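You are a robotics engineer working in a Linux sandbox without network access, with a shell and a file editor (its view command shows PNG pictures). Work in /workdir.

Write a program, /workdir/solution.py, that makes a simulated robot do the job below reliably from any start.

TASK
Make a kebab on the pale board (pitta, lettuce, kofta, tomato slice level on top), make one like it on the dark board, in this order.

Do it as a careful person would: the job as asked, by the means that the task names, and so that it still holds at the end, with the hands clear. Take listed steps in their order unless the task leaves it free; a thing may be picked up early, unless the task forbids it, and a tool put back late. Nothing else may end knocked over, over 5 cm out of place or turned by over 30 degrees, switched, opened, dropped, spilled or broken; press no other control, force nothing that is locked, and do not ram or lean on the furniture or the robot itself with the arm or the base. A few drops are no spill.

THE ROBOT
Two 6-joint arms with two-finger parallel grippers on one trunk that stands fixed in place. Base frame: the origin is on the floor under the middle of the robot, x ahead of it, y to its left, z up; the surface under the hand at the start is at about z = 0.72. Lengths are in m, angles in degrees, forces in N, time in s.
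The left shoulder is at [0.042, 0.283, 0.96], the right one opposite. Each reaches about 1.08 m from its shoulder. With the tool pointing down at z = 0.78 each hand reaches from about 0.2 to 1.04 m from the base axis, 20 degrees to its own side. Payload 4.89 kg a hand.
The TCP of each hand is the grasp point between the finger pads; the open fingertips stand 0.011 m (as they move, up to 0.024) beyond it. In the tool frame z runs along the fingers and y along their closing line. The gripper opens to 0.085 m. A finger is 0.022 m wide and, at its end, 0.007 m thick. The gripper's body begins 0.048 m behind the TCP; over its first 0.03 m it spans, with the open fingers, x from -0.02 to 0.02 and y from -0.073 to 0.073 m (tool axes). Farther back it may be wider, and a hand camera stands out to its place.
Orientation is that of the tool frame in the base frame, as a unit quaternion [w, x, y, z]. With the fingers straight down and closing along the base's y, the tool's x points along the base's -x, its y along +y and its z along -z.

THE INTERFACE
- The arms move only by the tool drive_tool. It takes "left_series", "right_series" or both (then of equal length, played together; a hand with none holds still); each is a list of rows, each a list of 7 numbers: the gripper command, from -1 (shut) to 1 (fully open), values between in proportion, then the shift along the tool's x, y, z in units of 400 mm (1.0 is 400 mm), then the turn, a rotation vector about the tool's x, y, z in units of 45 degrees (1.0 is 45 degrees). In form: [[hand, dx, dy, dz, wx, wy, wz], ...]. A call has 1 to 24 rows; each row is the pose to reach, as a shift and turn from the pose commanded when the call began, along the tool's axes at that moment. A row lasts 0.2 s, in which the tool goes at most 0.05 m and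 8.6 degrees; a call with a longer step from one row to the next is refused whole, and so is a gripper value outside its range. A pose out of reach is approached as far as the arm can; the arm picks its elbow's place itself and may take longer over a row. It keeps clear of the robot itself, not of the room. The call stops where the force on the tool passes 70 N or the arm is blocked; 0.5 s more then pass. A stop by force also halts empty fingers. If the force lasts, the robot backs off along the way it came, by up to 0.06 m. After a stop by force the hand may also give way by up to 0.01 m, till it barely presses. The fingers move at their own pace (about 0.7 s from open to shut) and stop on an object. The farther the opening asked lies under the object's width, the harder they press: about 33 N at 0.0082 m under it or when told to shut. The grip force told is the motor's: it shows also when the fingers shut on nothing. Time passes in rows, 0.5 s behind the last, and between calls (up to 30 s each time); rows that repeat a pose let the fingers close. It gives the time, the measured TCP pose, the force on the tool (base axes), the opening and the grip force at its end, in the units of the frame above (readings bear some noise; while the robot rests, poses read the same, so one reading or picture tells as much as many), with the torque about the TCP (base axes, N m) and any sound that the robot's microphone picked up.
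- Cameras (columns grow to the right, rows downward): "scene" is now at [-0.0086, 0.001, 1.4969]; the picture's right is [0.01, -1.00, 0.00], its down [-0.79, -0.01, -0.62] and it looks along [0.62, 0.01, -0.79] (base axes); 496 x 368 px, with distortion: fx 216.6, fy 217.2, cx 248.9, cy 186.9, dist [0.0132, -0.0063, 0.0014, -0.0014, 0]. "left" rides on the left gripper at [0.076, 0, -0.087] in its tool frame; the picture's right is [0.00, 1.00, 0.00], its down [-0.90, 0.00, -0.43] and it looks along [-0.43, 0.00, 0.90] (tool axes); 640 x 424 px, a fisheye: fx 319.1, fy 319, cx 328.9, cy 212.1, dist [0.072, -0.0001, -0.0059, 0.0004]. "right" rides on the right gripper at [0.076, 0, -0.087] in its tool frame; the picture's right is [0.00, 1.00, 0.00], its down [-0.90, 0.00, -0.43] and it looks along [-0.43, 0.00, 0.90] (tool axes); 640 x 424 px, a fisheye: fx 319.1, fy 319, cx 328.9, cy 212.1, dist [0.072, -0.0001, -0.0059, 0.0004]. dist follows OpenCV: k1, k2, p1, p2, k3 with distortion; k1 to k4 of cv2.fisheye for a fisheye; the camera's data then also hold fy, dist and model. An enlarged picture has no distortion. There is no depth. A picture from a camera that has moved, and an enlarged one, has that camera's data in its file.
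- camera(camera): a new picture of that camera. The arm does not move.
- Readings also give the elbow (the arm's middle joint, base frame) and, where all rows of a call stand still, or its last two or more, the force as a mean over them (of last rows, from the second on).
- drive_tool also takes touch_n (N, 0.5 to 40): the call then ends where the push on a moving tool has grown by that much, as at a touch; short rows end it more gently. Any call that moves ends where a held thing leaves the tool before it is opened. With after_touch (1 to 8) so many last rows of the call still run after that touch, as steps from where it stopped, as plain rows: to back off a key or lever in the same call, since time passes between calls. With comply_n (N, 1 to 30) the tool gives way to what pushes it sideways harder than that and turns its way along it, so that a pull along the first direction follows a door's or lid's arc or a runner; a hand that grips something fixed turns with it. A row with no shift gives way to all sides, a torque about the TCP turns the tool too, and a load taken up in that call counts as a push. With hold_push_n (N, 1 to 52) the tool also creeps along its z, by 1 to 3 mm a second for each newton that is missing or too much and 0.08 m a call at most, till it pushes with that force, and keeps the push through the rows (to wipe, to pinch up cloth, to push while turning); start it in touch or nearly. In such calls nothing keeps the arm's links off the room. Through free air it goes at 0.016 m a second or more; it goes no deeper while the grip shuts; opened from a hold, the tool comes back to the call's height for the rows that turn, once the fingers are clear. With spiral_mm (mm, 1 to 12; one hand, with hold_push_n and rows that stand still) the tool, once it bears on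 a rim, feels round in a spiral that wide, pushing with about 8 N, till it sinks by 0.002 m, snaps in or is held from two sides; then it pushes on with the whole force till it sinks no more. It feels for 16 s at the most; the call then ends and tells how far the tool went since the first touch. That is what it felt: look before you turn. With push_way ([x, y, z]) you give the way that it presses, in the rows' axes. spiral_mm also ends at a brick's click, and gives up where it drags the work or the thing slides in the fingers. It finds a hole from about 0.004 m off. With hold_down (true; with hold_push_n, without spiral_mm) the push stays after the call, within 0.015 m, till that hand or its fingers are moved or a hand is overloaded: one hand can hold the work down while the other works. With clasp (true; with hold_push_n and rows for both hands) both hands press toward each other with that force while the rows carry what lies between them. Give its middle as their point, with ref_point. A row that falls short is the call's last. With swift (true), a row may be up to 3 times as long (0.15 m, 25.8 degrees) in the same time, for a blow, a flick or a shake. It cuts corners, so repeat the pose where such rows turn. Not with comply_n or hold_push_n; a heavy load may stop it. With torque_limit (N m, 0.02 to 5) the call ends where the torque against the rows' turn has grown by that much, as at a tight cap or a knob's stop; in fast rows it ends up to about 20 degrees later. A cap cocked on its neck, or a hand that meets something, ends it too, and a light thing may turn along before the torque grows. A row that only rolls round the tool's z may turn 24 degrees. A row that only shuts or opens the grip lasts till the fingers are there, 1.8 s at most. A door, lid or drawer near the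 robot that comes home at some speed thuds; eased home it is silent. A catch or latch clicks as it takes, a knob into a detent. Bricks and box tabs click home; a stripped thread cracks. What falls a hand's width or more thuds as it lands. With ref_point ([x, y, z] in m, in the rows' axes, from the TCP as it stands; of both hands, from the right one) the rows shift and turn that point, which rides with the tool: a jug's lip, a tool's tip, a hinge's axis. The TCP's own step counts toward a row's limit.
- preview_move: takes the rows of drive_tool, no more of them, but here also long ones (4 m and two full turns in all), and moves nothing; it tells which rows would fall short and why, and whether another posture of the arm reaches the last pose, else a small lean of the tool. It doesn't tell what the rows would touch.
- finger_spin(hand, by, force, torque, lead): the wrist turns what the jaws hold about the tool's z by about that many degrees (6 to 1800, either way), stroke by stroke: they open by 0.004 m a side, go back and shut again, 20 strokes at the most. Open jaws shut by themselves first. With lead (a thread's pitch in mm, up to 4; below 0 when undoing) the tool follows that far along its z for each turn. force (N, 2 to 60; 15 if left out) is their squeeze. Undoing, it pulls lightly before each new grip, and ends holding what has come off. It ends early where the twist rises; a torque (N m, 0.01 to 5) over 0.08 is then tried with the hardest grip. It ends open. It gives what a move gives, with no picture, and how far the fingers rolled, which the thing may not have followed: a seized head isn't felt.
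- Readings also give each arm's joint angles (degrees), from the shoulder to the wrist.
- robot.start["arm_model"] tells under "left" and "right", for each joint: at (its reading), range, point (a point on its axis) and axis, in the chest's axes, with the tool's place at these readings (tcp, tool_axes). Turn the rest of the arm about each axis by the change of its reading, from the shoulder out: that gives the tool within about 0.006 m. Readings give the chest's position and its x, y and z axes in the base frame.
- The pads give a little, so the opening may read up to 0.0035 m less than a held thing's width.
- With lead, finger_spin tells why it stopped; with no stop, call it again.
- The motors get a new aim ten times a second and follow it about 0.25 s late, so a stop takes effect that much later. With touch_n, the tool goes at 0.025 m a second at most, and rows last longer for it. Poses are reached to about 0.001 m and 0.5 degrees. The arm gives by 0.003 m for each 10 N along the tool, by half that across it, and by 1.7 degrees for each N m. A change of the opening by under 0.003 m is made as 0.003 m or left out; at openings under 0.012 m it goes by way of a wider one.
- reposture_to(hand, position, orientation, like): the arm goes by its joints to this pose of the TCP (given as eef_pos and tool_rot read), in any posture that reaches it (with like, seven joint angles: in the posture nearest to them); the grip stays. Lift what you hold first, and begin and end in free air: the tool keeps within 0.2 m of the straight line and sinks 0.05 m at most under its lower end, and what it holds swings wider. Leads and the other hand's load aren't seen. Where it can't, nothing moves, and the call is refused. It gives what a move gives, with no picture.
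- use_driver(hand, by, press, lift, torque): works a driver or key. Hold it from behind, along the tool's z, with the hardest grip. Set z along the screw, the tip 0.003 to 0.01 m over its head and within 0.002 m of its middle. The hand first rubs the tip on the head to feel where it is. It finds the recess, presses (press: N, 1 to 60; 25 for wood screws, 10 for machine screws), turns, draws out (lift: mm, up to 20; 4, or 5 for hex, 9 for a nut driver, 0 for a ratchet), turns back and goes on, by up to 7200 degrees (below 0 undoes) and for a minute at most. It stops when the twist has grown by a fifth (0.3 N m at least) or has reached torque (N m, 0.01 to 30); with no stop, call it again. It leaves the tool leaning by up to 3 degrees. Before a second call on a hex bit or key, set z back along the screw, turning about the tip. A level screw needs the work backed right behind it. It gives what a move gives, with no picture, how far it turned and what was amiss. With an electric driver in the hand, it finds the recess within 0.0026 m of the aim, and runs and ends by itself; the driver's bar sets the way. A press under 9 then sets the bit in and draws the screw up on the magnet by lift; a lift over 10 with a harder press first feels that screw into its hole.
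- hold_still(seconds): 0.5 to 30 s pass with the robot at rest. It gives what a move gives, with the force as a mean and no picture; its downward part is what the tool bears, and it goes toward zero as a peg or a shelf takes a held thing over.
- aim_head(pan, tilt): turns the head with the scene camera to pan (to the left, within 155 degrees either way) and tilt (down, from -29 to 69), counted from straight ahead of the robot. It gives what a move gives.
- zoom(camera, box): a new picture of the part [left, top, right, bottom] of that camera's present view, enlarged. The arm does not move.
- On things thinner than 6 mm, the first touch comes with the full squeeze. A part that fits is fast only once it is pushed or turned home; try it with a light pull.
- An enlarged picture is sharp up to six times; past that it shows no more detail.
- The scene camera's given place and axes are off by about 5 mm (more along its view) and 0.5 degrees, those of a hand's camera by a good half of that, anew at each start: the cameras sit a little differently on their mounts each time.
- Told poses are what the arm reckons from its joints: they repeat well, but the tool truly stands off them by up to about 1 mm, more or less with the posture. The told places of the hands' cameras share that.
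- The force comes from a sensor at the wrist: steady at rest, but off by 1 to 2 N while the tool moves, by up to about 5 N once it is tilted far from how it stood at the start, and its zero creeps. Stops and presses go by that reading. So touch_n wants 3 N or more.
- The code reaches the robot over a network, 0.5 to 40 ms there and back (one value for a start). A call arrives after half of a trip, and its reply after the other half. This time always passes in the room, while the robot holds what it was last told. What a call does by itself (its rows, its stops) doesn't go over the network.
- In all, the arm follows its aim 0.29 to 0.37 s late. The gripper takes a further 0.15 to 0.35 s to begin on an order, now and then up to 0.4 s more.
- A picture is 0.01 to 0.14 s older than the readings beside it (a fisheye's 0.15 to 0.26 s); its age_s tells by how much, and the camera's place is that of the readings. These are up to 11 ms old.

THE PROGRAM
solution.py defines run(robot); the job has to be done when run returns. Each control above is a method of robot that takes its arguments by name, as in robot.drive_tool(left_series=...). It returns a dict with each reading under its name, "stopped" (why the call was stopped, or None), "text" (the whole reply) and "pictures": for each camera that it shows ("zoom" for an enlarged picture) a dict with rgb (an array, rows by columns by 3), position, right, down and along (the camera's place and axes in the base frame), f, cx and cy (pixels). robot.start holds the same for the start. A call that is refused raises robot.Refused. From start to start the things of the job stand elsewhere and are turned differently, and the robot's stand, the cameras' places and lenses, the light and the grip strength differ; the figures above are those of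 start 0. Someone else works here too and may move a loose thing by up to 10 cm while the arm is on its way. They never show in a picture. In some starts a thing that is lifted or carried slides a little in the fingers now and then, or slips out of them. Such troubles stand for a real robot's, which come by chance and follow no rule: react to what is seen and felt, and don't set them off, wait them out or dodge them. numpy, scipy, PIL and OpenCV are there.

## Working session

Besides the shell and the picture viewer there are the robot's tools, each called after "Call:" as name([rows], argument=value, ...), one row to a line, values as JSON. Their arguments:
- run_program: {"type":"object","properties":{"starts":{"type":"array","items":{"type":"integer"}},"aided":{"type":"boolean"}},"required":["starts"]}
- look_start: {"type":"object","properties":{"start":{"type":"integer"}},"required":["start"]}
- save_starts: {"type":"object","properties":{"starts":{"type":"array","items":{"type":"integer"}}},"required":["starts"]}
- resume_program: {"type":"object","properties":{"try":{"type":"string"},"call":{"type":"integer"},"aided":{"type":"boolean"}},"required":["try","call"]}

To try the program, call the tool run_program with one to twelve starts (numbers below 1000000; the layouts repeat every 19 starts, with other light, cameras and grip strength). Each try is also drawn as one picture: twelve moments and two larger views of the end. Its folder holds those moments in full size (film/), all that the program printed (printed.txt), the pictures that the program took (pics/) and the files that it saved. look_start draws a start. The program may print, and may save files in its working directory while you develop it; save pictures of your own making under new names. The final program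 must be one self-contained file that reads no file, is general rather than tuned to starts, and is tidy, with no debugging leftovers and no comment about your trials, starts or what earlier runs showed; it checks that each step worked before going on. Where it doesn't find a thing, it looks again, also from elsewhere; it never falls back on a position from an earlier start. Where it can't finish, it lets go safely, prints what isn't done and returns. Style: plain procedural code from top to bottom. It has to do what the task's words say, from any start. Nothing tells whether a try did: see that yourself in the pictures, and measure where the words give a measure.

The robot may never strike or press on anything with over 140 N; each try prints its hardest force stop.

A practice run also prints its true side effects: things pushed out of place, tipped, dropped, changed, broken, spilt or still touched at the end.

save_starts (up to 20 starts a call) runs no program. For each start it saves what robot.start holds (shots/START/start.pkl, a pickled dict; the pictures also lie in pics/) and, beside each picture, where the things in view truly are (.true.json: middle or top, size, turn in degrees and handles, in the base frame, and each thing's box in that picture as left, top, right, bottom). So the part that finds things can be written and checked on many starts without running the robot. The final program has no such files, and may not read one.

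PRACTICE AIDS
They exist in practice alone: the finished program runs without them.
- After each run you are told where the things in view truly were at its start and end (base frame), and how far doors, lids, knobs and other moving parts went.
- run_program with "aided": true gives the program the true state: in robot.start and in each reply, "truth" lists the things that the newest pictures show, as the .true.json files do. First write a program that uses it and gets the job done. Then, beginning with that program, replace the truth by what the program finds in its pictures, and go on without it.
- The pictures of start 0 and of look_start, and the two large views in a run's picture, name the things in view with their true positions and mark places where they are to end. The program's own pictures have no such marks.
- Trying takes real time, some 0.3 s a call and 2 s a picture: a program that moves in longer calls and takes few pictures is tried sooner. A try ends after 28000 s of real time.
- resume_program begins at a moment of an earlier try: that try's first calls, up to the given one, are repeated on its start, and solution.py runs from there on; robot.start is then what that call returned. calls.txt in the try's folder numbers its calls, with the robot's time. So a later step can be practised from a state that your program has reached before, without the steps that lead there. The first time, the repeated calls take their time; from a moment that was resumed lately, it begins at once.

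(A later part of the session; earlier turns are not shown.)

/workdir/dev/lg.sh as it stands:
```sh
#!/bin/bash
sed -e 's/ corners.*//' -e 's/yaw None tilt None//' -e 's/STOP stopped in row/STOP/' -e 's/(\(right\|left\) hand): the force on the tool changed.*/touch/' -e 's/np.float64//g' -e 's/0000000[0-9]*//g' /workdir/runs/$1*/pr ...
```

Call:
run_program(starts=[3,4,9], aided=true)

```text
start 3: the program ran to its end; ended at 104 s after 95 calls; force stops 0; side effects: none; picture: runs/014_start3/film.png
truly, at the start (base frame, m): warm pitta middle [0.55, 0.214, 0.745]; warm pitta middle [0.746, 0.192, 0.751]; cos lettuce leaf middle [0.63, -0.489, 0.732], turned -78.0 degrees; cos lettuce leaf middle [0.727, -0.468, 0.732], turned -78.0 degrees; lamb kofta middle [0.481, -0.524, 0.734]; lamb kofta middle [0.551, -0.511, 0.733]; tomato slice middle [0.771, -0.183, 0.729]; tomato slice middle [0.746, -0.255, 0.729]; pale board middle [0.498, 0.034, 0.729], turned -98.0 degrees; dark board middle [0.536, -0.249, 0.729], turned 5.0 degrees; white fillings tray middle [0.608, -0.495, 0.726], turned -78.0 degrees; slatted trivet middle [0.585, 0.25, 0.734], turned -90.0 degrees; slatted trivet middle [0.746, 0.193, 0.734], turned -120.0 degrees; white tomato dish middle [0.759, -0.219, 0.724], turned -109.0 degrees
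truly, at the end (base frame, m): warm pitta middle [0.55, 0.214, 0.744]; warm pitta middle [0.496, 0.042, 0.741]; cos lettuce leaf middle [0.631, -0.489, 0.732], turned -78.0 degrees; cos lettuce leaf middle [0.684, -0.198, 0.728], turned -103.0 degrees; lamb kofta middle [0.481, -0.524, 0.734]; lamb kofta middle [0.551, -0.511, 0.733]; tomato slice middle [0.771, -0.183, 0.729]; tomato slice middle [0.746, -0.255, 0.729]; pale board middle [0.498, 0.034, 0.729], turned -98.0 degrees; dark board middle [0.536, -0.249, 0.729], turned 5.0 degrees; white fillings tray middle [0.608, -0.495, 0.726], turned -78.0 degrees; slatted trivet middle [0.585, 0.25, 0.734], turned -90.0 degrees
 [ 0.683  -0.1996] yaw 77 z 0.7240 fit 0.85 | err [-1.  -1.6] true z 0.728 yaw -103.0
 inspect: lettuce [ 0.683  -0.1996] yaw 77 z 0.7240 fit 0.85 | err [-1.  -1.6] true z 0.728 yaw -103.0
 lies_right: False
  #91 t=97.3 r rows 2 p [0.6744, -0.2364, 0.7801] F [0.4, 0.3, 0.3] w 0.07 gf 0.1   
  #92 t=None camera {'camera': 'right'}
 spot: lettuce [ 0.684  -0.1996] yaw 77 z 0.7240 fit 0.75 | err [-0.  -1.6] true z 0.728 yaw -103.0
  #93 t=98.3 r rows 1 p [0.6758, -0.2367, 0.7619] F [-0.1, 0.2, 0.1] w 0.07 gf 0.1   
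  #94 t=99.8 r rows 11 p [0.6748, -0.2364, 0.7539] F [0.5, 0.4, 1.1] w 0.07 gf 0.0 {'touch_n': 3} STOP stopped in row 5 (right hand): the force on the tool changed by as much as was asked; the commanded pose now l 
 pick_filling: None
 add_layer: False
  #95 t=103.9 r rows 17 p [0.4497, -0.5591, 1.012] F [0.0, 0.4, 0.2] w 0.0851 gf 0.0   
Not done: the kebab on the pale board lacks its lettuce and all that comes after it.
............................................................................................................................................................................................................................................................................................................................................................................................................................................................................................................................................................................................................................................................................................................................................................................................................................................................................................................................................................................................................................................................................................................................................................................................................................................................................................................................................................................................................................................................................................................................................................
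real 1798254561.6575284 148.8723967075348 robot 103.9

start 4: the program ran to its end; ended at 243 s after 222 calls; force stops 0; side effects: none; picture: runs/014_start4/film.png
truly, at the start (base frame, m): warm pitta middle [0.583, 0.417, 0.751]; warm pitta middle [0.894, 0.389, 0.751]; cos lettuce leaf middle [0.871, -0.24, 0.732], turned -106.0 degrees; cos lettuce leaf middle [0.965, -0.268, 0.732], turned -106.0 degrees; lamb kofta middle [0.722, -0.201, 0.734]; lamb kofta middle [0.79, -0.223, 0.733]; tomato slice middle [0.863, 0.1, 0.729]; tomato slice middle [0.863, 0.024, 0.729]; pale board middle [0.616, 0.194, 0.729], turned 171.0 degrees; dark board middle [0.478, -0.022, 0.729], turned 8.0 degrees; slatted trivet middle [0.582, 0.416, 0.734], turned -121.0 degrees; white fillings tray middle [0.848, -0.236, 0.726], turned -106.0 degrees; slatted trivet middle [0.894, 0.389, 0.734], turned -123.0 degrees; white tomato dish middle [0.863, 0.062, 0.724], turned -90.0 degrees
truly, at the end (base frame, m): warm pitta middle [0.616, 0.194, 0.741]; warm pitta middle [0.478, -0.025, 0.741]; cos lettuce leaf middle [0.478, -0.024, 0.752], turned -172.0 degrees; cos lettuce leaf middle [0.622, 0.194, 0.75], turned 167.0 degrees; lamb kofta middle [0.722, -0.201, 0.734]; lamb kofta middle [0.616, 0.197, 0.756]; tomato slice middle [0.863, 0.1, 0.729]; tomato slice middle [0.616, 0.196, 0.77]; pale board middle [0.616, 0.194, 0.729], turned 171.0 degrees; dark board middle [0.478, -0.022, 0.729], turned 8.0 degrees; slatted trivet middle [0.582, 0.416, 0.734], turned -121.0 degrees
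: kofta [ 0.721 -0.198] yaw 74 z 0.7240 fit 0.57 | err [-1.  3.] true z 0.734 yaw None
 inspect: kofta [ 0.721 -0.198] yaw 74 z 0.7240 fit 0.57 | err [-1.  3.] true z 0.734 yaw None
 lies_right: False
  #218 t=236.9 r rows 3 p [0.7213, -0.1981, 0.7832] F [0.5, 0.2, 0.4] w 0.0582 gf 0.1   
  #219 t=None camera {'camera': 'right'}
 spot: kofta [ 0.721 -0.198] yaw 74 z 0.7240 fit 0.54 | err [-1.  3.] true z 0.734 yaw None
  #220 t=237.8 r rows 1 p [0.7206, -0.1982, 0.7654] F [0.4, -0.3, 0.6] w 0.0582 gf 0.1   
  #221 t=239.8 r rows 11 p [0.7207, -0.1982, 0.7518] F [0.4, -0.1, 2.0] w 0.0582 gf 0.5 {'touch_n': 3} STOP stopped in row 7 (right hand): the force on the tool changed by as much as was asked; the commanded pose now l 
 pick_filling: None
 add_layer: False
  #222 t=243.4 r rows 14 p [0.4496, -0.5598, 1.0111] F [0.7, 0.3, 0.5] w 0.0851 gf 0.1   
Not done: the kebab on the dark board lacks its kofta and all that comes after it.
................................................................................................................................................................................................................................................................................................................................................................................................................................................................................................................................................................................................................................................................................................................................................................................................................................................................................................................................................................................................................................................................................................................................................................................................................................................................................................................................................................................................................................................................................................................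............................................
real 1798254561.9630783 495.67617082595825 robot 243.4

start 9: the program ran to its end; ended at 233 s after 181 calls; force stops 0; side effects: none; picture: runs/014_start9/film.png
truly, at the start (base frame, m): warm pitta middle [0.446, 0.241, 0.751]; warm pitta middle [0.7, 0.195, 0.751]; cos lettuce leaf middle [0.558, -0.493, 0.732], turned -73.0 degrees; cos lettuce leaf middle [0.653, -0.464, 0.732], turned -73.0 degrees; lamb kofta middle [0.412, -0.541, 0.734]; lamb kofta middle [0.481, -0.522, 0.733]; tomato slice middle [0.75, -0.041, 0.729]; tomato slice middle [0.744, -0.116, 0.729]; pale board middle [0.387, -0.019, 0.729], turned 98.0 degrees; dark board middle [0.566, -0.202, 0.729], turned -86.0 degrees; slatted trivet middle [0.7, 0.196, 0.734], turned -74.0 degrees; white fillings tray middle [0.537, -0.501, 0.726], turned -73.0 degrees; white tomato dish middle [0.747, -0.078, 0.724], turned -94.0 degrees; slatted trivet middle [0.446, 0.24, 0.734], turned -85.0 degrees
truly, at the end (base frame, m): warm pitta middle [0.565, -0.197, 0.741]; warm pitta middle [0.381, -0.02, 0.741]; cos lettuce leaf middle [0.563, -0.2, 0.75], turned -87.0 degrees; cos lettuce leaf middle [0.383, -0.021, 0.75], turned -88.0 degrees; lamb kofta middle [0.562, -0.202, 0.756]; lamb kofta middle [0.384, -0.023, 0.756]; tomato slice middle [0.383, -0.021, 0.77]; tomato slice middle [0.56, -0.2, 0.77]; pale board middle [0.387, -0.019, 0.729], turned 98.0 degrees; dark board middle [0.566, -0.202, 0.729], turned -86.0 degrees; white fillings tray middle [0.537, -0.501, 0.726], turned -73.0 degrees; slatted trivet middle [0.446, 0.24, 0.734], turned -85.0 degrees
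t=225.6 r rows 6 p [0.5591, -0.1993, 0.792] F [0.2, -0.2, 0.6] w 0.0411 gf 2.3 {'touch_n': 3}  
      TRUTH t=225.6 tomato slice [0.56, -0.2, 0.772] yaw None tilt None top 0.777 corners [[0.576, -0.185, 0.772], [0.545, -0.183, 0.772], [0.543, -0.215, 0.772], [0.574, -0.217, 0.772]]
  #176 t=226.9 r rows 1 p [0.559, -0.1993, 0.792] F [0.4, -0.4, 0.7] w 0.0624 gf 0.0   
  #177 t=228.1 r rows 3 p [0.5584, -0.1992, 0.8214] F [0.5, -0.3, 0.0] w 0.0624 gf 0.1   
 choose_hand: right
  #179 t=229.4 r rows 3 p [0.5596, -0.2296, 0.8864] F [0.0, 0.1, 0.3] w 0.0585 gf 0.1   
  #180 t=None camera {'camera': 'right'}
 spot: tomato [ 0.558 -0.201] yaw 0 z 0.7675 fit 0.82 | err [-2. -1.] true z 0.77 yaw None
 inspect: tomato [ 0.558 -0.201] yaw 0 z 0.7675 fit 0.82 | err [-2. -1.] true z 0.77 yaw None
 lies_right: True
 add_layer: True
  #181 t=232.8 r rows 12 p [0.4476, -0.5591, 1.0107] F [0.2, -0.1, 0.5] w 0.0852 gf 0.1   
Both kebabs are made.
................................................................................................................................................................................................................................................................................................................................................................................................................................................................................................................................................................................................................................................................................................................................................................................................................................................................................................................................................................................................................................................................................................................................................................................................................................................................................................................................................................................................................................................................................................................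............................................
real 1798254562.8011286 476.22238659858704 robot 232.8
```

```bash
cd /workdir; dev/lg.sh 014_start3 | grep -v TRUTH.t=0 | sed -n '14,100p' | cut -c1-170; ls runs/014_start3/pics/*.png | xargs -n1 basename | tr '\n' ' '
```

```text
   pale board [0.498 0.033] yaw 82 z 0.7200 fit 0.68 | err [ 0. -1.] true z 0.729 yaw -98.0
   dark board [ 0.535 -0.248] yaw 5 z 0.7200 fit 0.78 | err [-1.  1.] true z 0.729 yaw 5.0
 choose_hand: left
  #6 t=9.9 l rows 12 p [0.7687, 0.1728, 0.8994] F [0.1, 0.0, -0.3] w 0.0851 gf 0.1   
 spot: None
  #8 t=11.3 l rows 3 p [0.7695, 0.174, 0.999] F [0.1, 0.3, -0.3] w 0.0851 gf 0.0   
 spot: pitta [0.744 0.192] yaw 59 z 0.7480 fit 0.57 | err [-2.  0.] true z 0.751 yaw None
  #10 t=12.7 l rows 3 p [0.7697, 0.1764, 0.8994] F [-0.2, 0.3, 0.2] w 0.0851 gf 0.0   
 spot: pitta [0.745 0.192] yaw 58 z 0.7480 fit 0.50 | err [-1.  0.] true z 0.751 yaw None
 inspect: pitta [0.745 0.192] yaw 58 z 0.7480 fit 0.50 | err [-1.  0.] true z 0.751 yaw None
 lies_right: False
  #13 t=14.4 l rows 4 p [0.8315, 0.2735, 0.8307] F [0.1, 0.0, 0.5] w 0.0851 gf 0.0   
 table_beside: True
 measure_rim: ((0.0875), (0.749))
 plan_drape: ((-40.0), 180)
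 find_overhang: {'rim': array([0.7914, 0.2662]), 'z': (0.749), 'azimuth': (238.0), 'slant': 0, 'radius': (0.0875), 'lean': (-40.0)}
  #16 t=16.8 l rows 8 p [0.798, 0.2768, 0.7915] F [1.0, 0.0, 1.3] w 0.0343 gf 0.0   
  #17 t=19.8 l rows 12 p [0.7868, 0.2586, 0.7614] F [1.3, 0.5, 1.2] w 0.0343 gf 0.0 {'touch_n': 4}  
  #18 t=21.3 l rows 1 p [0.7906, 0.2656, 0.7683] F [0.8, 0.0, 0.2] w 0.0135 gf 0.1   
  #19 t=27.0 l rows 1 p [0.7906, 0.2655, 0.7683] F [1.2, -0.5, 0.5] w 0.0073 gf 0.1   
  #20 t=28.0 l rows 1 p [0.7905, 0.2655, 0.7687] F [0.5, -0.7, 2.3] w 0.0013 gf 19.5   
 scoop_pitta: True
  #21 t=32.0 l rows 16 p [0.735, 0.1759, 0.9797] F [0.2, 0.3, -0.6] w 0.0013 gf 19.4   
      TRUTH t=32.0 warm pitta [0.731, 0.171, 0.864]  top 0.973
 plan_drape: ((-40.0), 180)
  #23 t=34.2 l rows 8 p [0.4978, 0.033, 0.9791] F [0.0, -0.1, -0.9] w 0.0013 gf 19.6   
      TRUTH t=34.2 warm pitta [0.491, 0.026, 0.863]  top 0.972
 follow_stack: True pale board [0.494 0.033] yaw 82 z 0.7200 fit 0.68 | err [-4. -1.] true z 0.729 yaw -98.0
      TRUTH t=None warm pitta [0.507, 0.037, 0.863]  top 0.972
 plan_drape: ((-40.0), 180)
  #26 t=36.2 l rows 6 p [0.485, -0.0346, 0.9737] F [0.5, -0.1, 0.7] w 0.0013 gf 19.6   
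      TRUTH t=36.2 warm pitta [0.48, -0.064, 0.865]  top 0.968
  #27 t=41.1 l rows 21 p [0.507, 0.1233, 0.7626] F [0.5, -0.6, 1.5] w 0.0013 gf 20.0   
      TRUTH t=41.1 warm pitta [0.496, 0.042, 0.743]  top 0.758
  #28 t=42.6 l rows 1 p [0.5049, 0.1144, 0.7692] F [0.3, 0.0, 1.0] w 0.0221 gf 0.1   
  #29 t=43.8 l rows 3 p [0.5081, 0.1362, 0.7754] F [-0.1, -0.3, 1.0] w 0.0221 gf 0.0   
  #30 t=45.1 l rows 3 p [0.508, 0.1364, 0.8556] F [0.2, -0.2, 0.7] w 0.0221 gf 0.1   
 choose_hand: left
  #32 t=46.9 l rows 6 p [0.5231, 0.029, 0.8891] F [0.5, 0.0, 0.0] w 0.0848 gf 0.0   
 spot: pitta [0.494 0.041] yaw 83 z 0.7380 fit 0.54 | err [-2. -1.] true z 0.741 yaw None
 inspect: pitta [0.494 0.041] yaw 83 z 0.7380 fit 0.54 | err [-2. -1.] true z 0.741 yaw None
 lies_right: True
 add_layer: True
  #34 t=50.4 l rows 13 p [0.45, 0.5593, 1.0114] F [-0.1, 0.1, -0.2] w 0.0848 gf 0.0   
 choose_hand: right
  #36 t=53.4 r rows 11 p [0.7388, -0.4941, 0.84] F [0.2, -0.3, 0.2] w 0.0703 gf 0.0   
 spot: lettuce [ 0.728 -0.469] yaw 102 z 0.7240 fit 0.84 | err [ 1. -1.] true z 0.732 yaw -78.0
 inspect: lettuce [ 0.728 -0.469] yaw 102 z 0.7240 fit 0.84 | err [ 1. -1.] true z 0.732 yaw -78.0
 lies_right: False
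  #38 t=54.5 r rows 2 p [0.7361, -0.506, 0.7803] F [0.2, -0.3, 0.5] w 0.0703 gf 0.1   
 spot: lettuce [ 0.727 -0.469] yaw 102 z 0.7240 fit 0.75 | err [ 0. -1.] true z 0.732 yaw -78.0
  #40 t=55.4 r rows 1 p [0.7351, -0.5062, 0.7624] F [0.4, 0.1, -0.1] w 0.0703 gf 0.1   
  #41 t=57.9 r rows 11 p [0.7353, -0.5064, 0.742] F [0.3, -0.3, 0.1] w 0.07 gf 0.2 {'touch_n': 3} STOP 10 touch
  #42 t=58.7 r rows 1 p [0.7343, -0.5061, 0.7461] F [0.4, 0.5, 0.0] w 0.0703 gf 0.2   
  #43 t=60.0 r rows 1 p [0.7343, -0.5061, 0.7464] F [0.4, 0.3, 0.3] w 0.064 gf 1.7   
  #44 t=61.0 r rows 1 p [0.7342, -0.5059, 0.7469] F [0.3, 0.5, 1.2] w 0.0624 gf 6.9   
 pick_filling: lettuce [ 0.727 -0.469] yaw 102 z 0.7240 fit 0.75 | err [ 1. -1.] true z 0.732 yaw -78.0
  #45 t=63.9 r rows 15 p [0.6569, -0.1796, 0.8395] F [0.0, 0.2, 0.7] w 0.0601 gf 0.0  STOP 11 (right hand): the held thing left the tool; the commanded pose is now the me
      TRUTH t=63.9 cos lettuce leaf [0.684, -0.198, 0.728] yaw -103.0 tilt 5 top None
 choose_hand: right
  #47 t=65.6 r rows 2 p [0.6629, -0.2091, 0.8405] F [0.0, 0.5, 0.3] w 0.07 gf 0.1   
 spot: lettuce [ 0.683  -0.1996] yaw 76 z 0.7240 fit 0.85 | err [-1.  -1.6] true z 0.728 yaw -103.0
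 inspect: lettuce [ 0.683  -0.1996] yaw 76 z 0.7240 fit 0.85 | err [-1.  -1.6] true z 0.728 yaw -103.0
 lies_right: False
  #49 t=67.5 r rows 6 p [0.6735, -0.2369, 0.7802] F [-0.2, -0.1, 0.3] w 0.07 gf 0.0   
 spot: lettuce [ 0.684  -0.1996] yaw 77 z 0.7240 fit 0.74 | err [-0.  -1.6] true z 0.728 yaw -103.0
  #51 t=68.5 r rows 1 p [0.6752, -0.2369, 0.7619] F [0.0, 0.6, 0.4] w 0.07 gf 0.1   
  #52 t=70.1 r rows 11 p [0.6751, -0.2373, 0.7538] F [0.1, 0.4, 1.1] w 0.07 gf 0.3 {'touch_n': 3} STOP 5 touch
 pick_filling: None
 choose_hand: right
  #54 t=71.3 r rows 3 p [0.6754, -0.2281, 0.8407] F [0.1, 0.1, 0.2] w 0.07 gf 0.0   
 spot: lettuce [ 0.684  -0.1996] yaw 77 z 0.7240 fit 0.85 | err [-0.  -1.6] true z 0.728 yaw -103.0
 inspect: lettuce [ 0.684  -0.1996] yaw 77 z 0.7240 fit 0.85 | err [-0.  -1.6] true z 0.728 yaw -103.0
 lies_right: False
  #56 t=72.5 r rows 2 p [0.6757, -0.2363, 0.7806] F [0.4, 0.1, 0.6] w 0.07 gf 0.0   
 spot: lettuce [ 0.685  -0.2006] yaw 77 z 0.7240 fit 0.74 | err [ 1.  -2.6] true z 0.728 yaw -103.0
  #58 t=73.5 r rows 1 p [0.6765, -0.2374, 0.7624] F [-0.1, 0.6, 0.6] w 0.07 gf 0.1   
  #59 t=75.1 r rows 11 p [0.6765, -0.2375, 0.7543] F [0.3, 0.8, 1.7] w 0.07 gf 0.2 {'touch_n': 3} STOP 6 touch
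 pick_filling: None
 choose_hand: right
  #61 t=76.4 r rows 3 p [0.6766, -0.2282, 0.84] F [0.2, -0.1, 0.2] w 0.07 gf 0.0   
 spot: lettuce [ 0.684  -0.1996] yaw 77 z 0.7240 fit 0.85 | err [-0.  -1.6] true z 0.728 yaw -103.0
 inspect: lettuce [ 0.684  -0.1996] yaw 77 z 0.7240 fit 0.85 | err [-0.  -1.6] true z 0.728 yaw -103.0
 lies_right: False
  #63 t=77.5 r rows 2 p [0.6756, -0.2362, 0.7806] F [-0.1, 0.3, 0.5] w 0.07 gf 0.1   
 spot: lettuce [ 0.685  -0.1996] yaw 77 z 0.7240 fit 0.74 | err [ 1.  -1.6] true z 0.728 yaw -103.0
  #65 t=78.5 r rows 1 p [0.6767, -0.2365, 0.7623] F [0.7, 0.6, 0.6] w 0.07 gf 0.1   
000_left.png 000_right.png 000_scene.png 004_scene.png 005_zoom.png 008_left.png 011_left.png 013_left.png 014_left.png 016_left.png 029_left.png 040_left.png 045_right.png 047_right.png 058_right.png 060_right.png 066_right.png 068_right.png 074_right.png 076_right.png 082_right.png 084_right.png 089_right.png 092_right.png 097_right.png 099_right.png 105_right.png 107_right.png 
```

```bash
cd /workdir; dev/lg.sh 014_start4 | grep -n "STOP\|preview\|None$\|gf [1-9]" | cut -c1-200 | head -70; ls runs/014_start4/pics/*.png | xargs -n1 basename | tail -22| tr '\n' ' '
```

```text
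3:      TRUTH t=0.0 cos lettuce leaf [0.871, -0.24, 0.732] yaw -106.0 tilt 0 top None
4:      TRUTH t=0.0 cos lettuce leaf [0.965, -0.268, 0.732] yaw -106.0 tilt 2 top None
9:      TRUTH t=0.0 pale board [0.616, 0.194, 0.729] yaw 171.0 tilt 0 top None
10:      TRUTH t=0.0 dark board [0.478, -0.022, 0.729] yaw 8.0 tilt 0 top None
11:      TRUTH t=0.0 slatted trivet [0.582, 0.416, 0.734] yaw -121.0 tilt 0 top None
12:      TRUTH t=0.0 white fillings tray [0.848, -0.236, 0.726] yaw -106.0 tilt 0 top None
13:      TRUTH t=0.0 slatted trivet [0.894, 0.389, 0.734] yaw -123.0 tilt 0 top None
14:      TRUTH t=0.0 white tomato dish [0.863, 0.062, 0.724] yaw -90.0 tilt 0 top None
20:   pitta [0.584 0.414] yaw 60 z 0.7480 fit 0.77 | err [ 1. -3.] true z 0.751 yaw None
21:   pitta [0.9   0.386] yaw 55 z 0.7480 fit 0.74 | err [ 6. -3.] true z 0.751 yaw None
24:   kofta [ 0.802 -0.232] yaw 72 z 0.7240 fit 0.45 | err [12. -9.] true z 0.733 yaw None
25:   kofta [ 0.732 -0.21 ] yaw 72 z 0.7240 fit 0.34 | err [10. -9.] true z 0.734 yaw None
26:   tomato [0.865 0.018] yaw 0 z 0.7240 fit 0.54 | err [ 2. -6.] true z 0.729 yaw None
27:   tomato [0.876 0.095] yaw 0 z 0.7240 fit 0.53 | err [13. -5.] true z 0.729 yaw None
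32: spot: pitta [0.583 0.416] yaw 58 z 0.7480 fit 0.38 | err [ 0. -1.] true z 0.751 yaw None
33: inspect: pitta [0.583 0.416] yaw 58 z 0.7480 fit 0.38 | err [ 0. -1.] true z 0.751 yaw None
44:  #16 t=20.4 l rows 1 p [0.628, 0.4878, 0.769] F [1.8, -1.2, -2.5] w 0.0006 gf 19.8   
46:  #17 t=24.2 l rows 16 p [0.5721, 0.3983, 0.9789] F [0.5, 0.3, -0.7] w 0.0006 gf 19.2   
49:  #19 t=28.1 l rows 16 p [0.6168, 0.1903, 0.9792] F [0.2, 0.6, -0.7] w 0.0006 gf 19.1   
54:  #22 t=30.1 l rows 6 p [0.683, 0.183, 0.9737] F [-1.9, -0.7, -1.1] w 0.0006 gf 19.8   
56:  #23 t=35.0 l rows 21 p [0.53, 0.2063, 0.7627] F [-1.9, -0.5, 0.4] w 0.0006 gf 19.0   
63: spot: pitta [0.621 0.195] yaw 169 z 0.7380 fit 0.49 | err [5. 1.] true z 0.741 yaw None
64: inspect: pitta [0.621 0.195] yaw 169 z 0.7380 fit 0.49 | err [5. 1.] true z 0.741 yaw None
68:  #31 preview right hand would fall short: row 1 (row 1: joint 3 at its end (1 is at the shoulder); short by 0.005 m and 1.0 degrees; another posture of the arm reaches the l
69:  #32 preview left hand would fall short: row 1, 2 (row 1: joint 3 at its end (1 is at the shoulder); short by 0.263 m and 18.0 degrees; another posture of the arm reaches th
70:  #33 preview right hand would fall short: row 1 (row 1: joint 3 at its end (1 is at the shoulder); short by 0.005 m and 1.0 degrees; another posture of the arm reaches the l
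79:  #39 t=52.8 r rows 11 p [0.9549, -0.3045, 0.7434] F [0.0, -0.2, 0.8] w 0.0704 gf 0.1 {'touch_n': 3} STOP 9 touch
81:  #41 t=54.8 r rows 1 p [0.955, -0.3044, 0.7481] F [0.7, -0.3, -0.2] w 0.064 gf 1.6   
82:  #42 t=56.5 r rows 1 p [0.9555, -0.3049, 0.7483] F [0.7, 0.8, 2.2] w 0.0624 gf 7.9   
84:  #43 t=60.2 r rows 15 p [0.626, 0.066, 0.8407] F [0.9, -1.0, 0.3] w 0.0621 gf 6.9   
85:      TRUTH t=60.2 cos lettuce leaf [0.664, 0.058, 0.824] yaw 167.0 tilt 2 top None
86: follow_stack: True pitta [0.621 0.195] yaw 169 z 0.7380 fit 0.49 | err [5. 1.] true z 0.741 yaw None
87:  #45 t=62.1 r rows 6 p [0.5833, 0.2021, 0.7913] F [0.9, 0.1, -0.2] w 0.0621 gf 6.7   
88:      TRUTH t=62.1 cos lettuce leaf [0.621, 0.194, 0.774] yaw 168.0 tilt 2 top None
89:  #46 t=63.9 r rows 6 p [0.5834, 0.2024, 0.7691] F [-0.1, -0.2, 0.3] w 0.0621 gf 6.4 {'touch_n': 3}  
90:      TRUTH t=63.9 cos lettuce leaf [0.621, 0.194, 0.752] yaw 168.0 tilt 2 top None
101: spot: kofta [ 0.792 -0.221] yaw 75 z 0.7240 fit 0.61 | err [2. 2.] true z 0.733 yaw None
102: inspect: kofta [ 0.792 -0.221] yaw 75 z 0.7240 fit 0.61 | err [2. 2.] true z 0.733 yaw None
105: spot: kofta [ 0.791 -0.219] yaw 74 z 0.7240 fit 0.58 | err [1. 4.] true z 0.733 yaw None
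107:  #58 t=76.1 r rows 11 p [0.7919, -0.2197, 0.7442] F [0.4, -0.1, 1.1] w 0.0582 gf 0.2 {'touch_n': 3} STOP 10 touch
109:  #60 t=78.2 r rows 1 p [0.7903, -0.2192, 0.7521] F [0.2, 0.1, 0.5] w 0.0368 gf 1.9   
110:  #61 t=79.4 r rows 1 p [0.7903, -0.2191, 0.7525] F [0.0, -0.6, 1.2] w 0.0326 gf 3.5   
111: pick_filling: kofta [ 0.791 -0.219] yaw 74 z 0.7240 fit 0.58 | err [2. 4.] true z 0.733 yaw None
112:  #62 t=83.1 r rows 15 p [0.6252, 0.0674, 0.8433] F [0.3, 0.1, -1.0] w 0.0326 gf 2.8   
115:  #64 t=85.0 r rows 6 p [0.6189, 0.1961, 0.7997] F [0.2, -0.1, 0.0] w 0.0326 gf 2.9   
117:  #65 t=86.9 r rows 6 p [0.6189, 0.1964, 0.7775] F [0.4, -0.1, 0.3] w 0.0326 gf 2.7 {'touch_n': 3}  
123: spot: kofta [0.618 0.197] yaw 167 z 0.7495 fit 0.60 | err [2. 1.] true z 0.756 yaw None
124: inspect: kofta [0.618 0.197] yaw 167 z 0.7495 fit 0.60 | err [2. 1.] true z 0.756 yaw None
129: spot: tomato [0.864 0.025] yaw 0 z 0.7240 fit 0.86 | err [1. 1.] true z 0.729 yaw None
130: inspect: tomato [0.864 0.025] yaw 0 z 0.7240 fit 0.86 | err [1. 1.] true z 0.729 yaw None
133: spot: tomato [0.865 0.025] yaw 0 z 0.7240 fit 0.83 | err [2. 1.] true z 0.729 yaw None
135:  #77 t=98.1 r rows 11 p [0.8655, 0.0245, 0.7445] F [0.3, 0.4, 0.2] w 0.0589 gf 0.5 {'touch_n': 3} STOP 10 touch
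137:  #79 t=100.2 r rows 1 p [0.8641, 0.0252, 0.7492] F [0.1, -0.2, 0.0] w 0.0432 gf 1.7   
138:  #80 t=101.2 r rows 1 p [0.8641, 0.0252, 0.7496] F [0.0, 0.0, 0.8] w 0.0397 gf 5.1   
139: pick_filling: tomato [0.865 0.025] yaw 0 z 0.7240 fit 0.83 | err [2. 0.] true z 0.729 yaw None
140:  #81 t=103.7 r rows 9 p [0.6283, 0.1112, 0.8431] F [0.6, -0.4, 0.2] w 0.039 gf 2.9   
142: follow_stack: True kofta [0.618 0.197] yaw 167 z 0.7495 fit 0.60 | err [2. 1.] true z 0.756 yaw None
143:  #83 t=105.3 r rows 4 p [0.6167, 0.1961, 0.8151] F [-0.1, 0.0, 0.5] w 0.039 gf 3.4   
145:  #84 t=107.1 r rows 6 p [0.6167, 0.196, 0.7936] F [0.6, 0.0, 0.9] w 0.039 gf 4.4 {'touch_n': 3}  
151: spot: tomato [0.615 0.197] yaw 0 z 0.7675 fit 0.79 | err [-1.  1.] true z 0.77 yaw None
152: inspect: tomato [0.615 0.197] yaw 0 z 0.7675 fit 0.79 | err [-1.  1.] true z 0.77 yaw None
158: spot: pitta [0.893 0.389] yaw 56 z 0.7480 fit 0.57 | err [-1.  0.] true z 0.751 yaw None
159: inspect: pitta [0.893 0.389] yaw 56 z 0.7480 fit 0.57 | err [-1.  0.] true z 0.751 yaw None
164:  #97 preview left hand would fall short: row 1, 2 (row 1: joint 3 at its end (1 is at the shoulder); short by 0.078 m and 40.0 degrees; another posture of the arm reaches th
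165:  #98 preview left hand would fall short: row 1, 2 (row 1: joint 3 at its end (1 is at the shoulder); short by 0.078 m and 40.0 degrees; another posture of the arm reaches th
166:  #99 preview left hand would fall short: row 1, 2 (row 1: joint 3 at its end (1 is at the shoulder); short by 0.078 m and 40.0 degrees; another posture of the arm reaches th
167:  #100 preview left hand would fall short: row 1, 2 (row 1: joint 3 at its end (1 is at the shoulder); short by 0.078 m and 40.0 degrees; another posture of the arm reaches th
168:  #101 preview left hand would fall short: row 1, 2 (row 1: joint 3 at its end (1 is at the shoulder); short by 0.078 m and 40.0 degrees; another posture of the arm reaches th
169:  #102 preview left hand would fall short: row 1, 2 (row 1: joint 3 at its end (1 is at the shoulder); short by 0.078 m and 40.0 degrees; another posture of the arm reaches th
170: plan_drape: None
167_left.png 169_left.png 174_right.png 176_right.png 184_right.png 192_right.png 195_right.png 197_right.png 203_right.png 205_right.png 210_right.png 212_right.png 218_right.png 220_right.png 225_right.png 227_right.png 233_right.png 235_right.png 240_right.png 242_right.png 248_right.png 250_right.png 
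```

```bash
cd /workdir/dev; ls; cat p1_head.py p2_see.py
```

```text
build.sh
cal.py
colours.py
e1.py
e2.py
e3.py
e4.py
e5.py
e6.py
e7.py
e8.py
fing.py
hooks.py
lg.sh
lib.py
mk.sh
mont.py
off.py
outl.py
p1_head.py
p2_see.py
p3_move.py
p4_task.py
pv.py
"""Makes a kebab on the pale board, then one like it on the dark board.

A hand's pose is an array [x, y, z, yaw, lean, opening]: the point midway between the fingertips,
the turn about the vertical and the lean about the tool's x axis in degrees, and the opening.
A thing is a dict of its kind, its middle "xy", its "yaw" and the height "z" on which it rests.
"cell" is a dict of the robot and of all that is known about it and about the table.
"""
from functools import lru_cache

import cv2
import numpy as np
from scipy.ndimage import map_coordinates
from scipy.spatial.transform import Rotation

BOARDS = ("pale board", "dark board")
LAYERS = ("pitta", "lettuce", "kofta", "tomato")
ATTEMPTS = 8
LEAST_FIT = 0.33

# Heights in the base frame.
TABLE_Z = 0.72
TRAY_Z = TABLE_Z + 0.004
TRIVET_Z = TABLE_Z + 0.028
CARRY_Z = TABLE_Z + 0.10
HANG_Z = TABLE_Z + 0.235

PARKED = {"left": (0.45, 0.56, 1.0), "right": (0.45, -0.56, 1.0)}
TABLE_MIDDLE = np.array([0.65, -0.03])
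FULL_OPENING = 0.085

# For each kind: half length, half width and squareness of its outline, the height of that
# outline over what it rests on, and by how much it raises the next layer.
SIZES = {
    "pale board": (0.105, 0.070, 30, 0.018, 0.018),
    "dark board": (0.105, 0.070, 30, 0.018, 0.018),
    "pitta": (0.0845, 0.0545, 2.1, 0.004, 0.007),
    "lettuce": (0.080, 0.042, 2, 0.011, 0.0045),
    "kofta": (0.067, 0.023, 4, 0.010, 0.018),
    "tomato": (0.0225, 0.0225, 2, 0.006, 0.008),
}
# Half of a leaf's green blade, from the notch of its white stalk to its tip.
BLADE = [(-0.030, 0.002), (-0.058, 0.018), (-0.050, 0.024), (-0.040, 0.029), (-0.020, 0.036), (0.0, 0.041),
         (0.020, 0.042), (0.040, 0.040), (0.060, 0.029), (0.070, 0.018), (0.079, 0.002)]

# For each filling: where it is gripped along its length, the opening on the way down, the opening
# at which the squeeze begins, the force at which it ends, and the fingertips' height over the floor.
GRIPS = {
    "lettuce": (-0.038, 0.070, 0.063, 3.5, 0.0015),
    "kofta": (0.0, 0.058, 0.036, 3.2, 0.004),
    "tomato": (0.0, 0.058, 0.0425, 2.5, 0.0015),
}
# How far each layer may lie from the middle of the one below, along it and across it.
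TOLERANCE = {"pitta": (0.02, 0.016), "lettuce": (0.02, 0.012), "kofta": (0.02, 0.012), "tomato": (0.02, 0.007)}

# Colours relative to the table's, so that light and colour cast drop out:
# mean and spread of log(red / green), log(blue / green) and log(green).
COLOURS = [
    ("table", (0.00, 0.00, -0.15), (0.06, 0.06, 0.50)),
    ("china", (0.225, -0.235, 0.35), (0.03, 0.035, 0.30)),
    ("china", (0.23, -0.34, 0.22), (0.022, 0.055, 0.20)),
    ("trivet", (0.50, -0.60, -0.15), (0.05, 0.07, 0.20)),
    ("pale board", (0.38, -0.46, 0.27), (0.03, 0.05, 0.13)),
    ("dark board", (0.42, -0.33, -0.20), (0.04, 0.03, 0.22)),
    ("dark board", (0.33, -0.28, 0.12), (0.03, 0.025, 0.15)),
    ("pitta", (0.31, -0.355, 0.59), (0.04, 0.055, 0.10)),
    ("lettuce", (0.17, -0.72, 0.50), (0.05, 0.10, 0.30)),
    ("kofta", (0.43, -0.42, 0.00), (0.035, 0.04, 0.16)),
    ("tomato", (0.90, -0.48, -0.15), (0.17, 0.18, 0.35)),
]


# ---------------------------------------------------------------- geometry

def heading(yaw):
    """The level unit vector at this angle."""
    return np.array([np.cos(np.radians(yaw)), np.sin(np.radians(yaw))])


def wrap(angle, period=360):
    return (angle + period / 2) % period - period / 2


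def distance(a, b):
    return float(np.linalg.norm(np.subtract(a, b)))


def outline(kind):
    """The outline of a kind as a polygon, with its length along x."""
    if kind == "lettuce":
        return np.array(BLADE + [(x, -y) for x, y in reversed(BLADE)])
    length, width, squareness = SIZES[kind][:3]
    rays = heading(np.arange(0, 360, 2)).T
    return rays / np.linalg.norm(rays / (length, width), ord=squareness, axis=1, keepdims=True)


def offset_from(thing, xy):
    """Points along and across a thing, counted from its middle."""
    return (xy - thing["xy"]) @ np.array([heading(thing["yaw"]), heading(thing["yaw"] + 90)]).T


def covers(thing, xy, margin=0.0):
    length, width, squareness = SIZES[thing["kind"]][:3]
    return np.linalg.norm(offset_from(thing, xy) / (length + margin, width + margin), ord=squareness, axis=-1) < 1


def top_of(thing):
    return thing["z"] + SIZES[thing["kind"]][4]


def finger_reach(opening):
    """How far the fingertips stand beyond the TCP; they swing forward as they shut."""
    return np.interp(opening, (0, 0.015, 0.03, 0.045, 0.06, 0.07, 0.085),
                     (0.024, 0.024, 0.0234, 0.0216, 0.0188, 0.0162, 0.011))


def upright(xy, z, yaw, opening):
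    return np.array([xy[0], xy[1], z, yaw, 0.0, opening])


def leaning(xy, z, azimuth, lean, opening):
    """The pose that points along an azimuth with the inner edge of its lower fingertip at a place."""
    forward, up = opening / 2 * heading(abs(lean))
    return np.array([*(xy + forward * heading(azimuth)), z + up, wrap(azimuth - 90 * np.sign(lean)), lean, opening])


def tool_frame(pose):
    """The TCP's position and rotation matrix for a pose."""
    axes = Rotation.from_euler("ZX", pose[3:5], degrees=True).as_matrix() @ np.diag([-1.0, 1.0, -1.0])
    return pose[:3] - finger_reach(pose[5]) * axes[:, 2], axes


def read_frame(reading, hand):
    """The TCP's position and rotation matrix in a reading."""
    quaternion = np.roll(reading[hand + "_tool_rot"], -1)
    return np.array(reading[hand + "_eef_pos"]), Rotation.from_quat(quaternion).as_matrix()


# ---------------------------------------------------------------- seeing

def project(picture, points):
    """The pixels (column, row) at which points of the base frame appear."""
    rays = np.asarray(points) - picture["position"]
    x, y, z = rays @ picture["right"], rays @ picture["down"], rays @ picture["along"]
    dist = picture.get("dist")
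    if picture.get("model") == "fisheye":
        radius = np.hypot(x, y) + 1e-9
        angle = np.arctan2(radius, z)
        scale = angle * np.polyval([*dist[::-1], 1], angle ** 2) / radius
    else:
        scale = 1 / np.maximum(z, 1e-3)
        if dist is not None:
            scale = scale * np.polyval([dist[1], dist[0], 1], (x * x + y * y) * scale ** 2)
    return np.stack([picture["cx"] + picture["f"] * x * scale,
                     picture["cy"] + picture.get("fy", picture["f"]) * y * scale], axis=-1)


def level_grid(middle, half, pitch, z):
    """Points of a level square; rows run along y, columns along x."""
    steps = np.arange(-round(half / pitch), round(half / pitch) + 1) * pitch
    x, y = np.meshgrid(middle[0] + steps, middle[1] + steps)
    return np.stack([x, y, np.full_like(x, z)], axis=-1)


def sample(picture, image, points):
    """The values of an image, laid over the picture, at a 2-D array of points; 0 outside."""
    pixels = project(picture, points).astype(np.float32)
    return cv2.remap(image, pixels[..., 0], pixels[..., 1], cv2.INTER_LINEAR)


def table_colour(picture):
    """The colour in which a camera sees the blue table."""
    rgb = sample(picture, picture["rgb"], level_grid(TABLE_MIDDLE, 0.4, 0.01, TABLE_Z)).reshape(-1, 3).astype(float)
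    blue = (rgb[:, 2] > 1.12 * rgb[:, 0]) & (rgb[:, 2] > rgb[:, 1])
    return np.median(rgb[blue] if blue.any() else rgb, axis=0)


def mount_error(reading, hand):
    """How far a hand's camera sits off its told place (tool axes), from the fingers' light flanks."""
    picture = reading["pictures"][hand]
    position, axes = read_frame(reading, hand)
    grey = cv2.GaussianBlur(picture["rgb"].mean(axis=2), (0, 0), 1.0)
    inner, outer, root = reading[hand + "_width"] / 2 + 0.002, reading[hand + "_width"] / 2 + 0.007, -0.0265
    marks = []
    for side in (-1, 1):
        for light in (-1, 1):
            inset = 0.0007 * light
            marks += [(0.011, side * y, z, light) for y in (inner + inset, outer - inset)
                      for z in np.linspace(-0.024, 0, 9)]
            marks += [(0.011, side * y, root + inset, light) for y in np.linspace(inner + 0.001, outer - 0.001, 6)]
    marks = np.array(marks)
    best = np.zeros(3)
    for span, count in ((0.011, 27), (0.001, 11)):
        steps = np.linspace(-span, span, count)
        shifts = best + np.stack(np.meshgrid(steps, steps, steps), axis=-1).reshape(-1, 3)
        pixels = project(picture, position + (marks[:, :3] - shifts[:, None]) @ axes.T)
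        contrast = map_coordinates(grey, [pixels[..., 1], pixels[..., 0]], order=1) @ marks[:, 3]
        best = shifts[contrast.argmax()]
    return best


def gripper_mask(picture, reading, hand):
    """1 where a hand's camera sees past its own gripper, else 0."""
    position, axes = read_frame(reading, hand)
    half = reading[hand + "_width"] / 2
    tip = finger_reach(2 * half)
    mask = np.ones(picture["rgb"].shape[:2], np.uint8)
    for side in (-1, 1):
        sections = [(0.011, half, half + 0.008, tip), (0.011, half, half + 0.012, tip - 0.036),
                    (0.016, half - 0.004, half + 0.021, tip - 0.046), (0.020, 0.005, half + 0.03, -0.058)]
        for pair in zip(sections, sections[1:]):
            corners = [(x, side * y, z) for depth, near, far, z in pair for x in (-depth, depth) for y in (near, far)]
            pixels = project(picture, position + np.array(corners) @ axes.T)
            cv2.fillConvexPoly(mask, cv2.convexHull(pixels.round().astype(np.int32)), 0)
    return cv2.erode(mask, np.ones((5, 5), np.uint8))


def colour_features(rgb, table_rgb):
    red, green, blue = np.moveaxis(np.log(np.clip(rgb, 1, 255) / table_rgb).astype(np.float32), -1, 0)
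    return red - green, blue - green, green


def classify(picture, table_rgb, mask=1):
    """Adds to a picture an image for each colour: +1 where it is, -1 where it is not, 0 where hidden."""
    features = colour_features(cv2.GaussianBlur(picture["rgb"].astype(np.float32), (0, 0), 1.0), table_rgb)
    weights = {}
    for name, (red, blue, level), spreads in COLOURS:
        means = colour_features(table_rgb * np.exp([level + red, level, level + blue]), table_rgb)
        misfit = sum(((value - mean) / spread) ** 2 for value, mean, spread in zip(features, means, spreads))
        weights[name] = weights.get(name, 0) + (1 + misfit / 6) ** -5
    total = sum(weights.values()) + 1e-4
    weights["kofta"] += 0.5 * weights["dark board"] + 0.3 * weights["pale board"]  # its shade and its shine
    return dict(picture, evidence={name: ((2 * weight / total - 1) * mask).astype(np.float32)
                                   for name, weight in weights.items()})


@lru_cache(maxsize=None)
def template(kind, pitch):
    """Weights that add up to +1/2 on a band inside a kind's outline and to -1/2 on one outside."""
    half = int((np.linalg.norm(outline(kind), axis=1).max() + 0.012) / pitch)
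    fine = np.zeros((8 * half + 4, 8 * half + 4), np.uint8)
    cv2.fillPoly(fine, [np.round((outline(kind) * 4 / pitch + 4 * half + 1.5) * 16).astype(np.int32)], 1, shift=4)
    depth = (cv2.distanceTransform(fine, cv2.DIST_L2, 5) - cv2.distanceTransform(1 - fine, cv2.DIST_L2, 5)) * pitch / 4
    inside, outside = (depth > 0) & (depth < 0.014), (depth < 0) & (depth > -0.008)
    weights = (inside / inside.sum() - outside / outside.sum()).astype(np.float32)
    return 8 * cv2.resize(weights, None, fx=0.25, fy=0.25, interpolation=cv2.INTER_AREA)


def match(view, kind, z, middle, reach, pitch, yaws, but):
    """For each place within reach of a middle: the place, how well the kind fits there and at which yaw."""
    weights = template(kind, pitch)
    half = weights.shape[0] // 2
    grid = level_grid(middle, (round(reach / pitch) + half) * pitch, pitch, z + SIZES[kind][3])
    evidence = sample(view, view["evidence"][kind], grid)
    for other in but:
        evidence[covers(other, grid[..., :2], 0.006)] = -1
    fits = np.array([cv2.matchTemplate(
        evidence, cv2.warpAffine(weights, cv2.getRotationMatrix2D((half, half), -float(yaw), 1), weights.shape),
        cv2.TM_CCORR) for yaw in yaws])
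    return grid[half:-half, half:-half, :2].reshape(-1, 2), fits.max(axis=0).ravel(), yaws[fits.argmax(axis=0).ravel()]


def locate(view, kind, z, near, reach, but=()):
    """The thing of this kind near a place, other than the things "but"; None if none is seen."""
    yaws = np.arange(0, {"tomato": 1, "lettuce": 360}.get(kind, 180), 6.0)
    places, fits, yaws = match(view, kind, z, near, reach, 0.003, yaws, but)
    best = np.argmax(fits - 0.25 * np.linalg.norm(places - near, axis=1) / max(reach, 0.12))
    places, fits, yaws = match(view, kind, z, places[best], 0.006, 0.001, yaws[best] + np.arange(-6.0, 7.0), but)
    best = fits.argmax()
    if fits[best] < LEAST_FIT:
        return None
    return {"kind": kind, "xy": places[best], "yaw": yaws[best], "z": z, "fit": float(fits[best])}


def table_beside(view, rim, azimuth, z):
    """Whether there is bare table where a finger comes in along an azimuth toward a point of a rim."""
    out, across = np.meshgrid(np.linspace(0.007, 0.03, 11), np.linspace(-0.017, 0.017, 15))
    xy = rim - out[..., None] * heading(azimuth) + across[..., None] * heading(azimuth + 90)
    return np.mean(sample(view, view["evidence"]["table"], np.dstack([xy, np.full_like(out, z)])) > 0) > 0.97


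def measure_rim(views, middle, azimuth):
    """The distance from a pitta's middle back along an azimuth to its rim, and the rim's height.

    The rim's height is the one at which two views agree on that distance.
    """
    heights = np.arange(TABLE_Z - 0.01, TABLE_Z + 0.05, 0.001)
    out, z = np.meshgrid(np.arange(0.03, 0.125, 0.0005), heights)
    radii = []
    for view in views:
        table = 0
        for across in np.linspace(-0.008, 0.008, 5):
            xy = middle - out[..., None] * heading(azimuth) + across * heading(azimuth + 90)
            table = table + sample(view, view["evidence"]["table"], np.dstack([xy, z]))
        radii.append(out[0, np.cumsum(table, axis=1).argmin(axis=1)])
    best = np.abs(radii[0] - radii[1]).argmin()
    return radii[0][best], heights[best]
```

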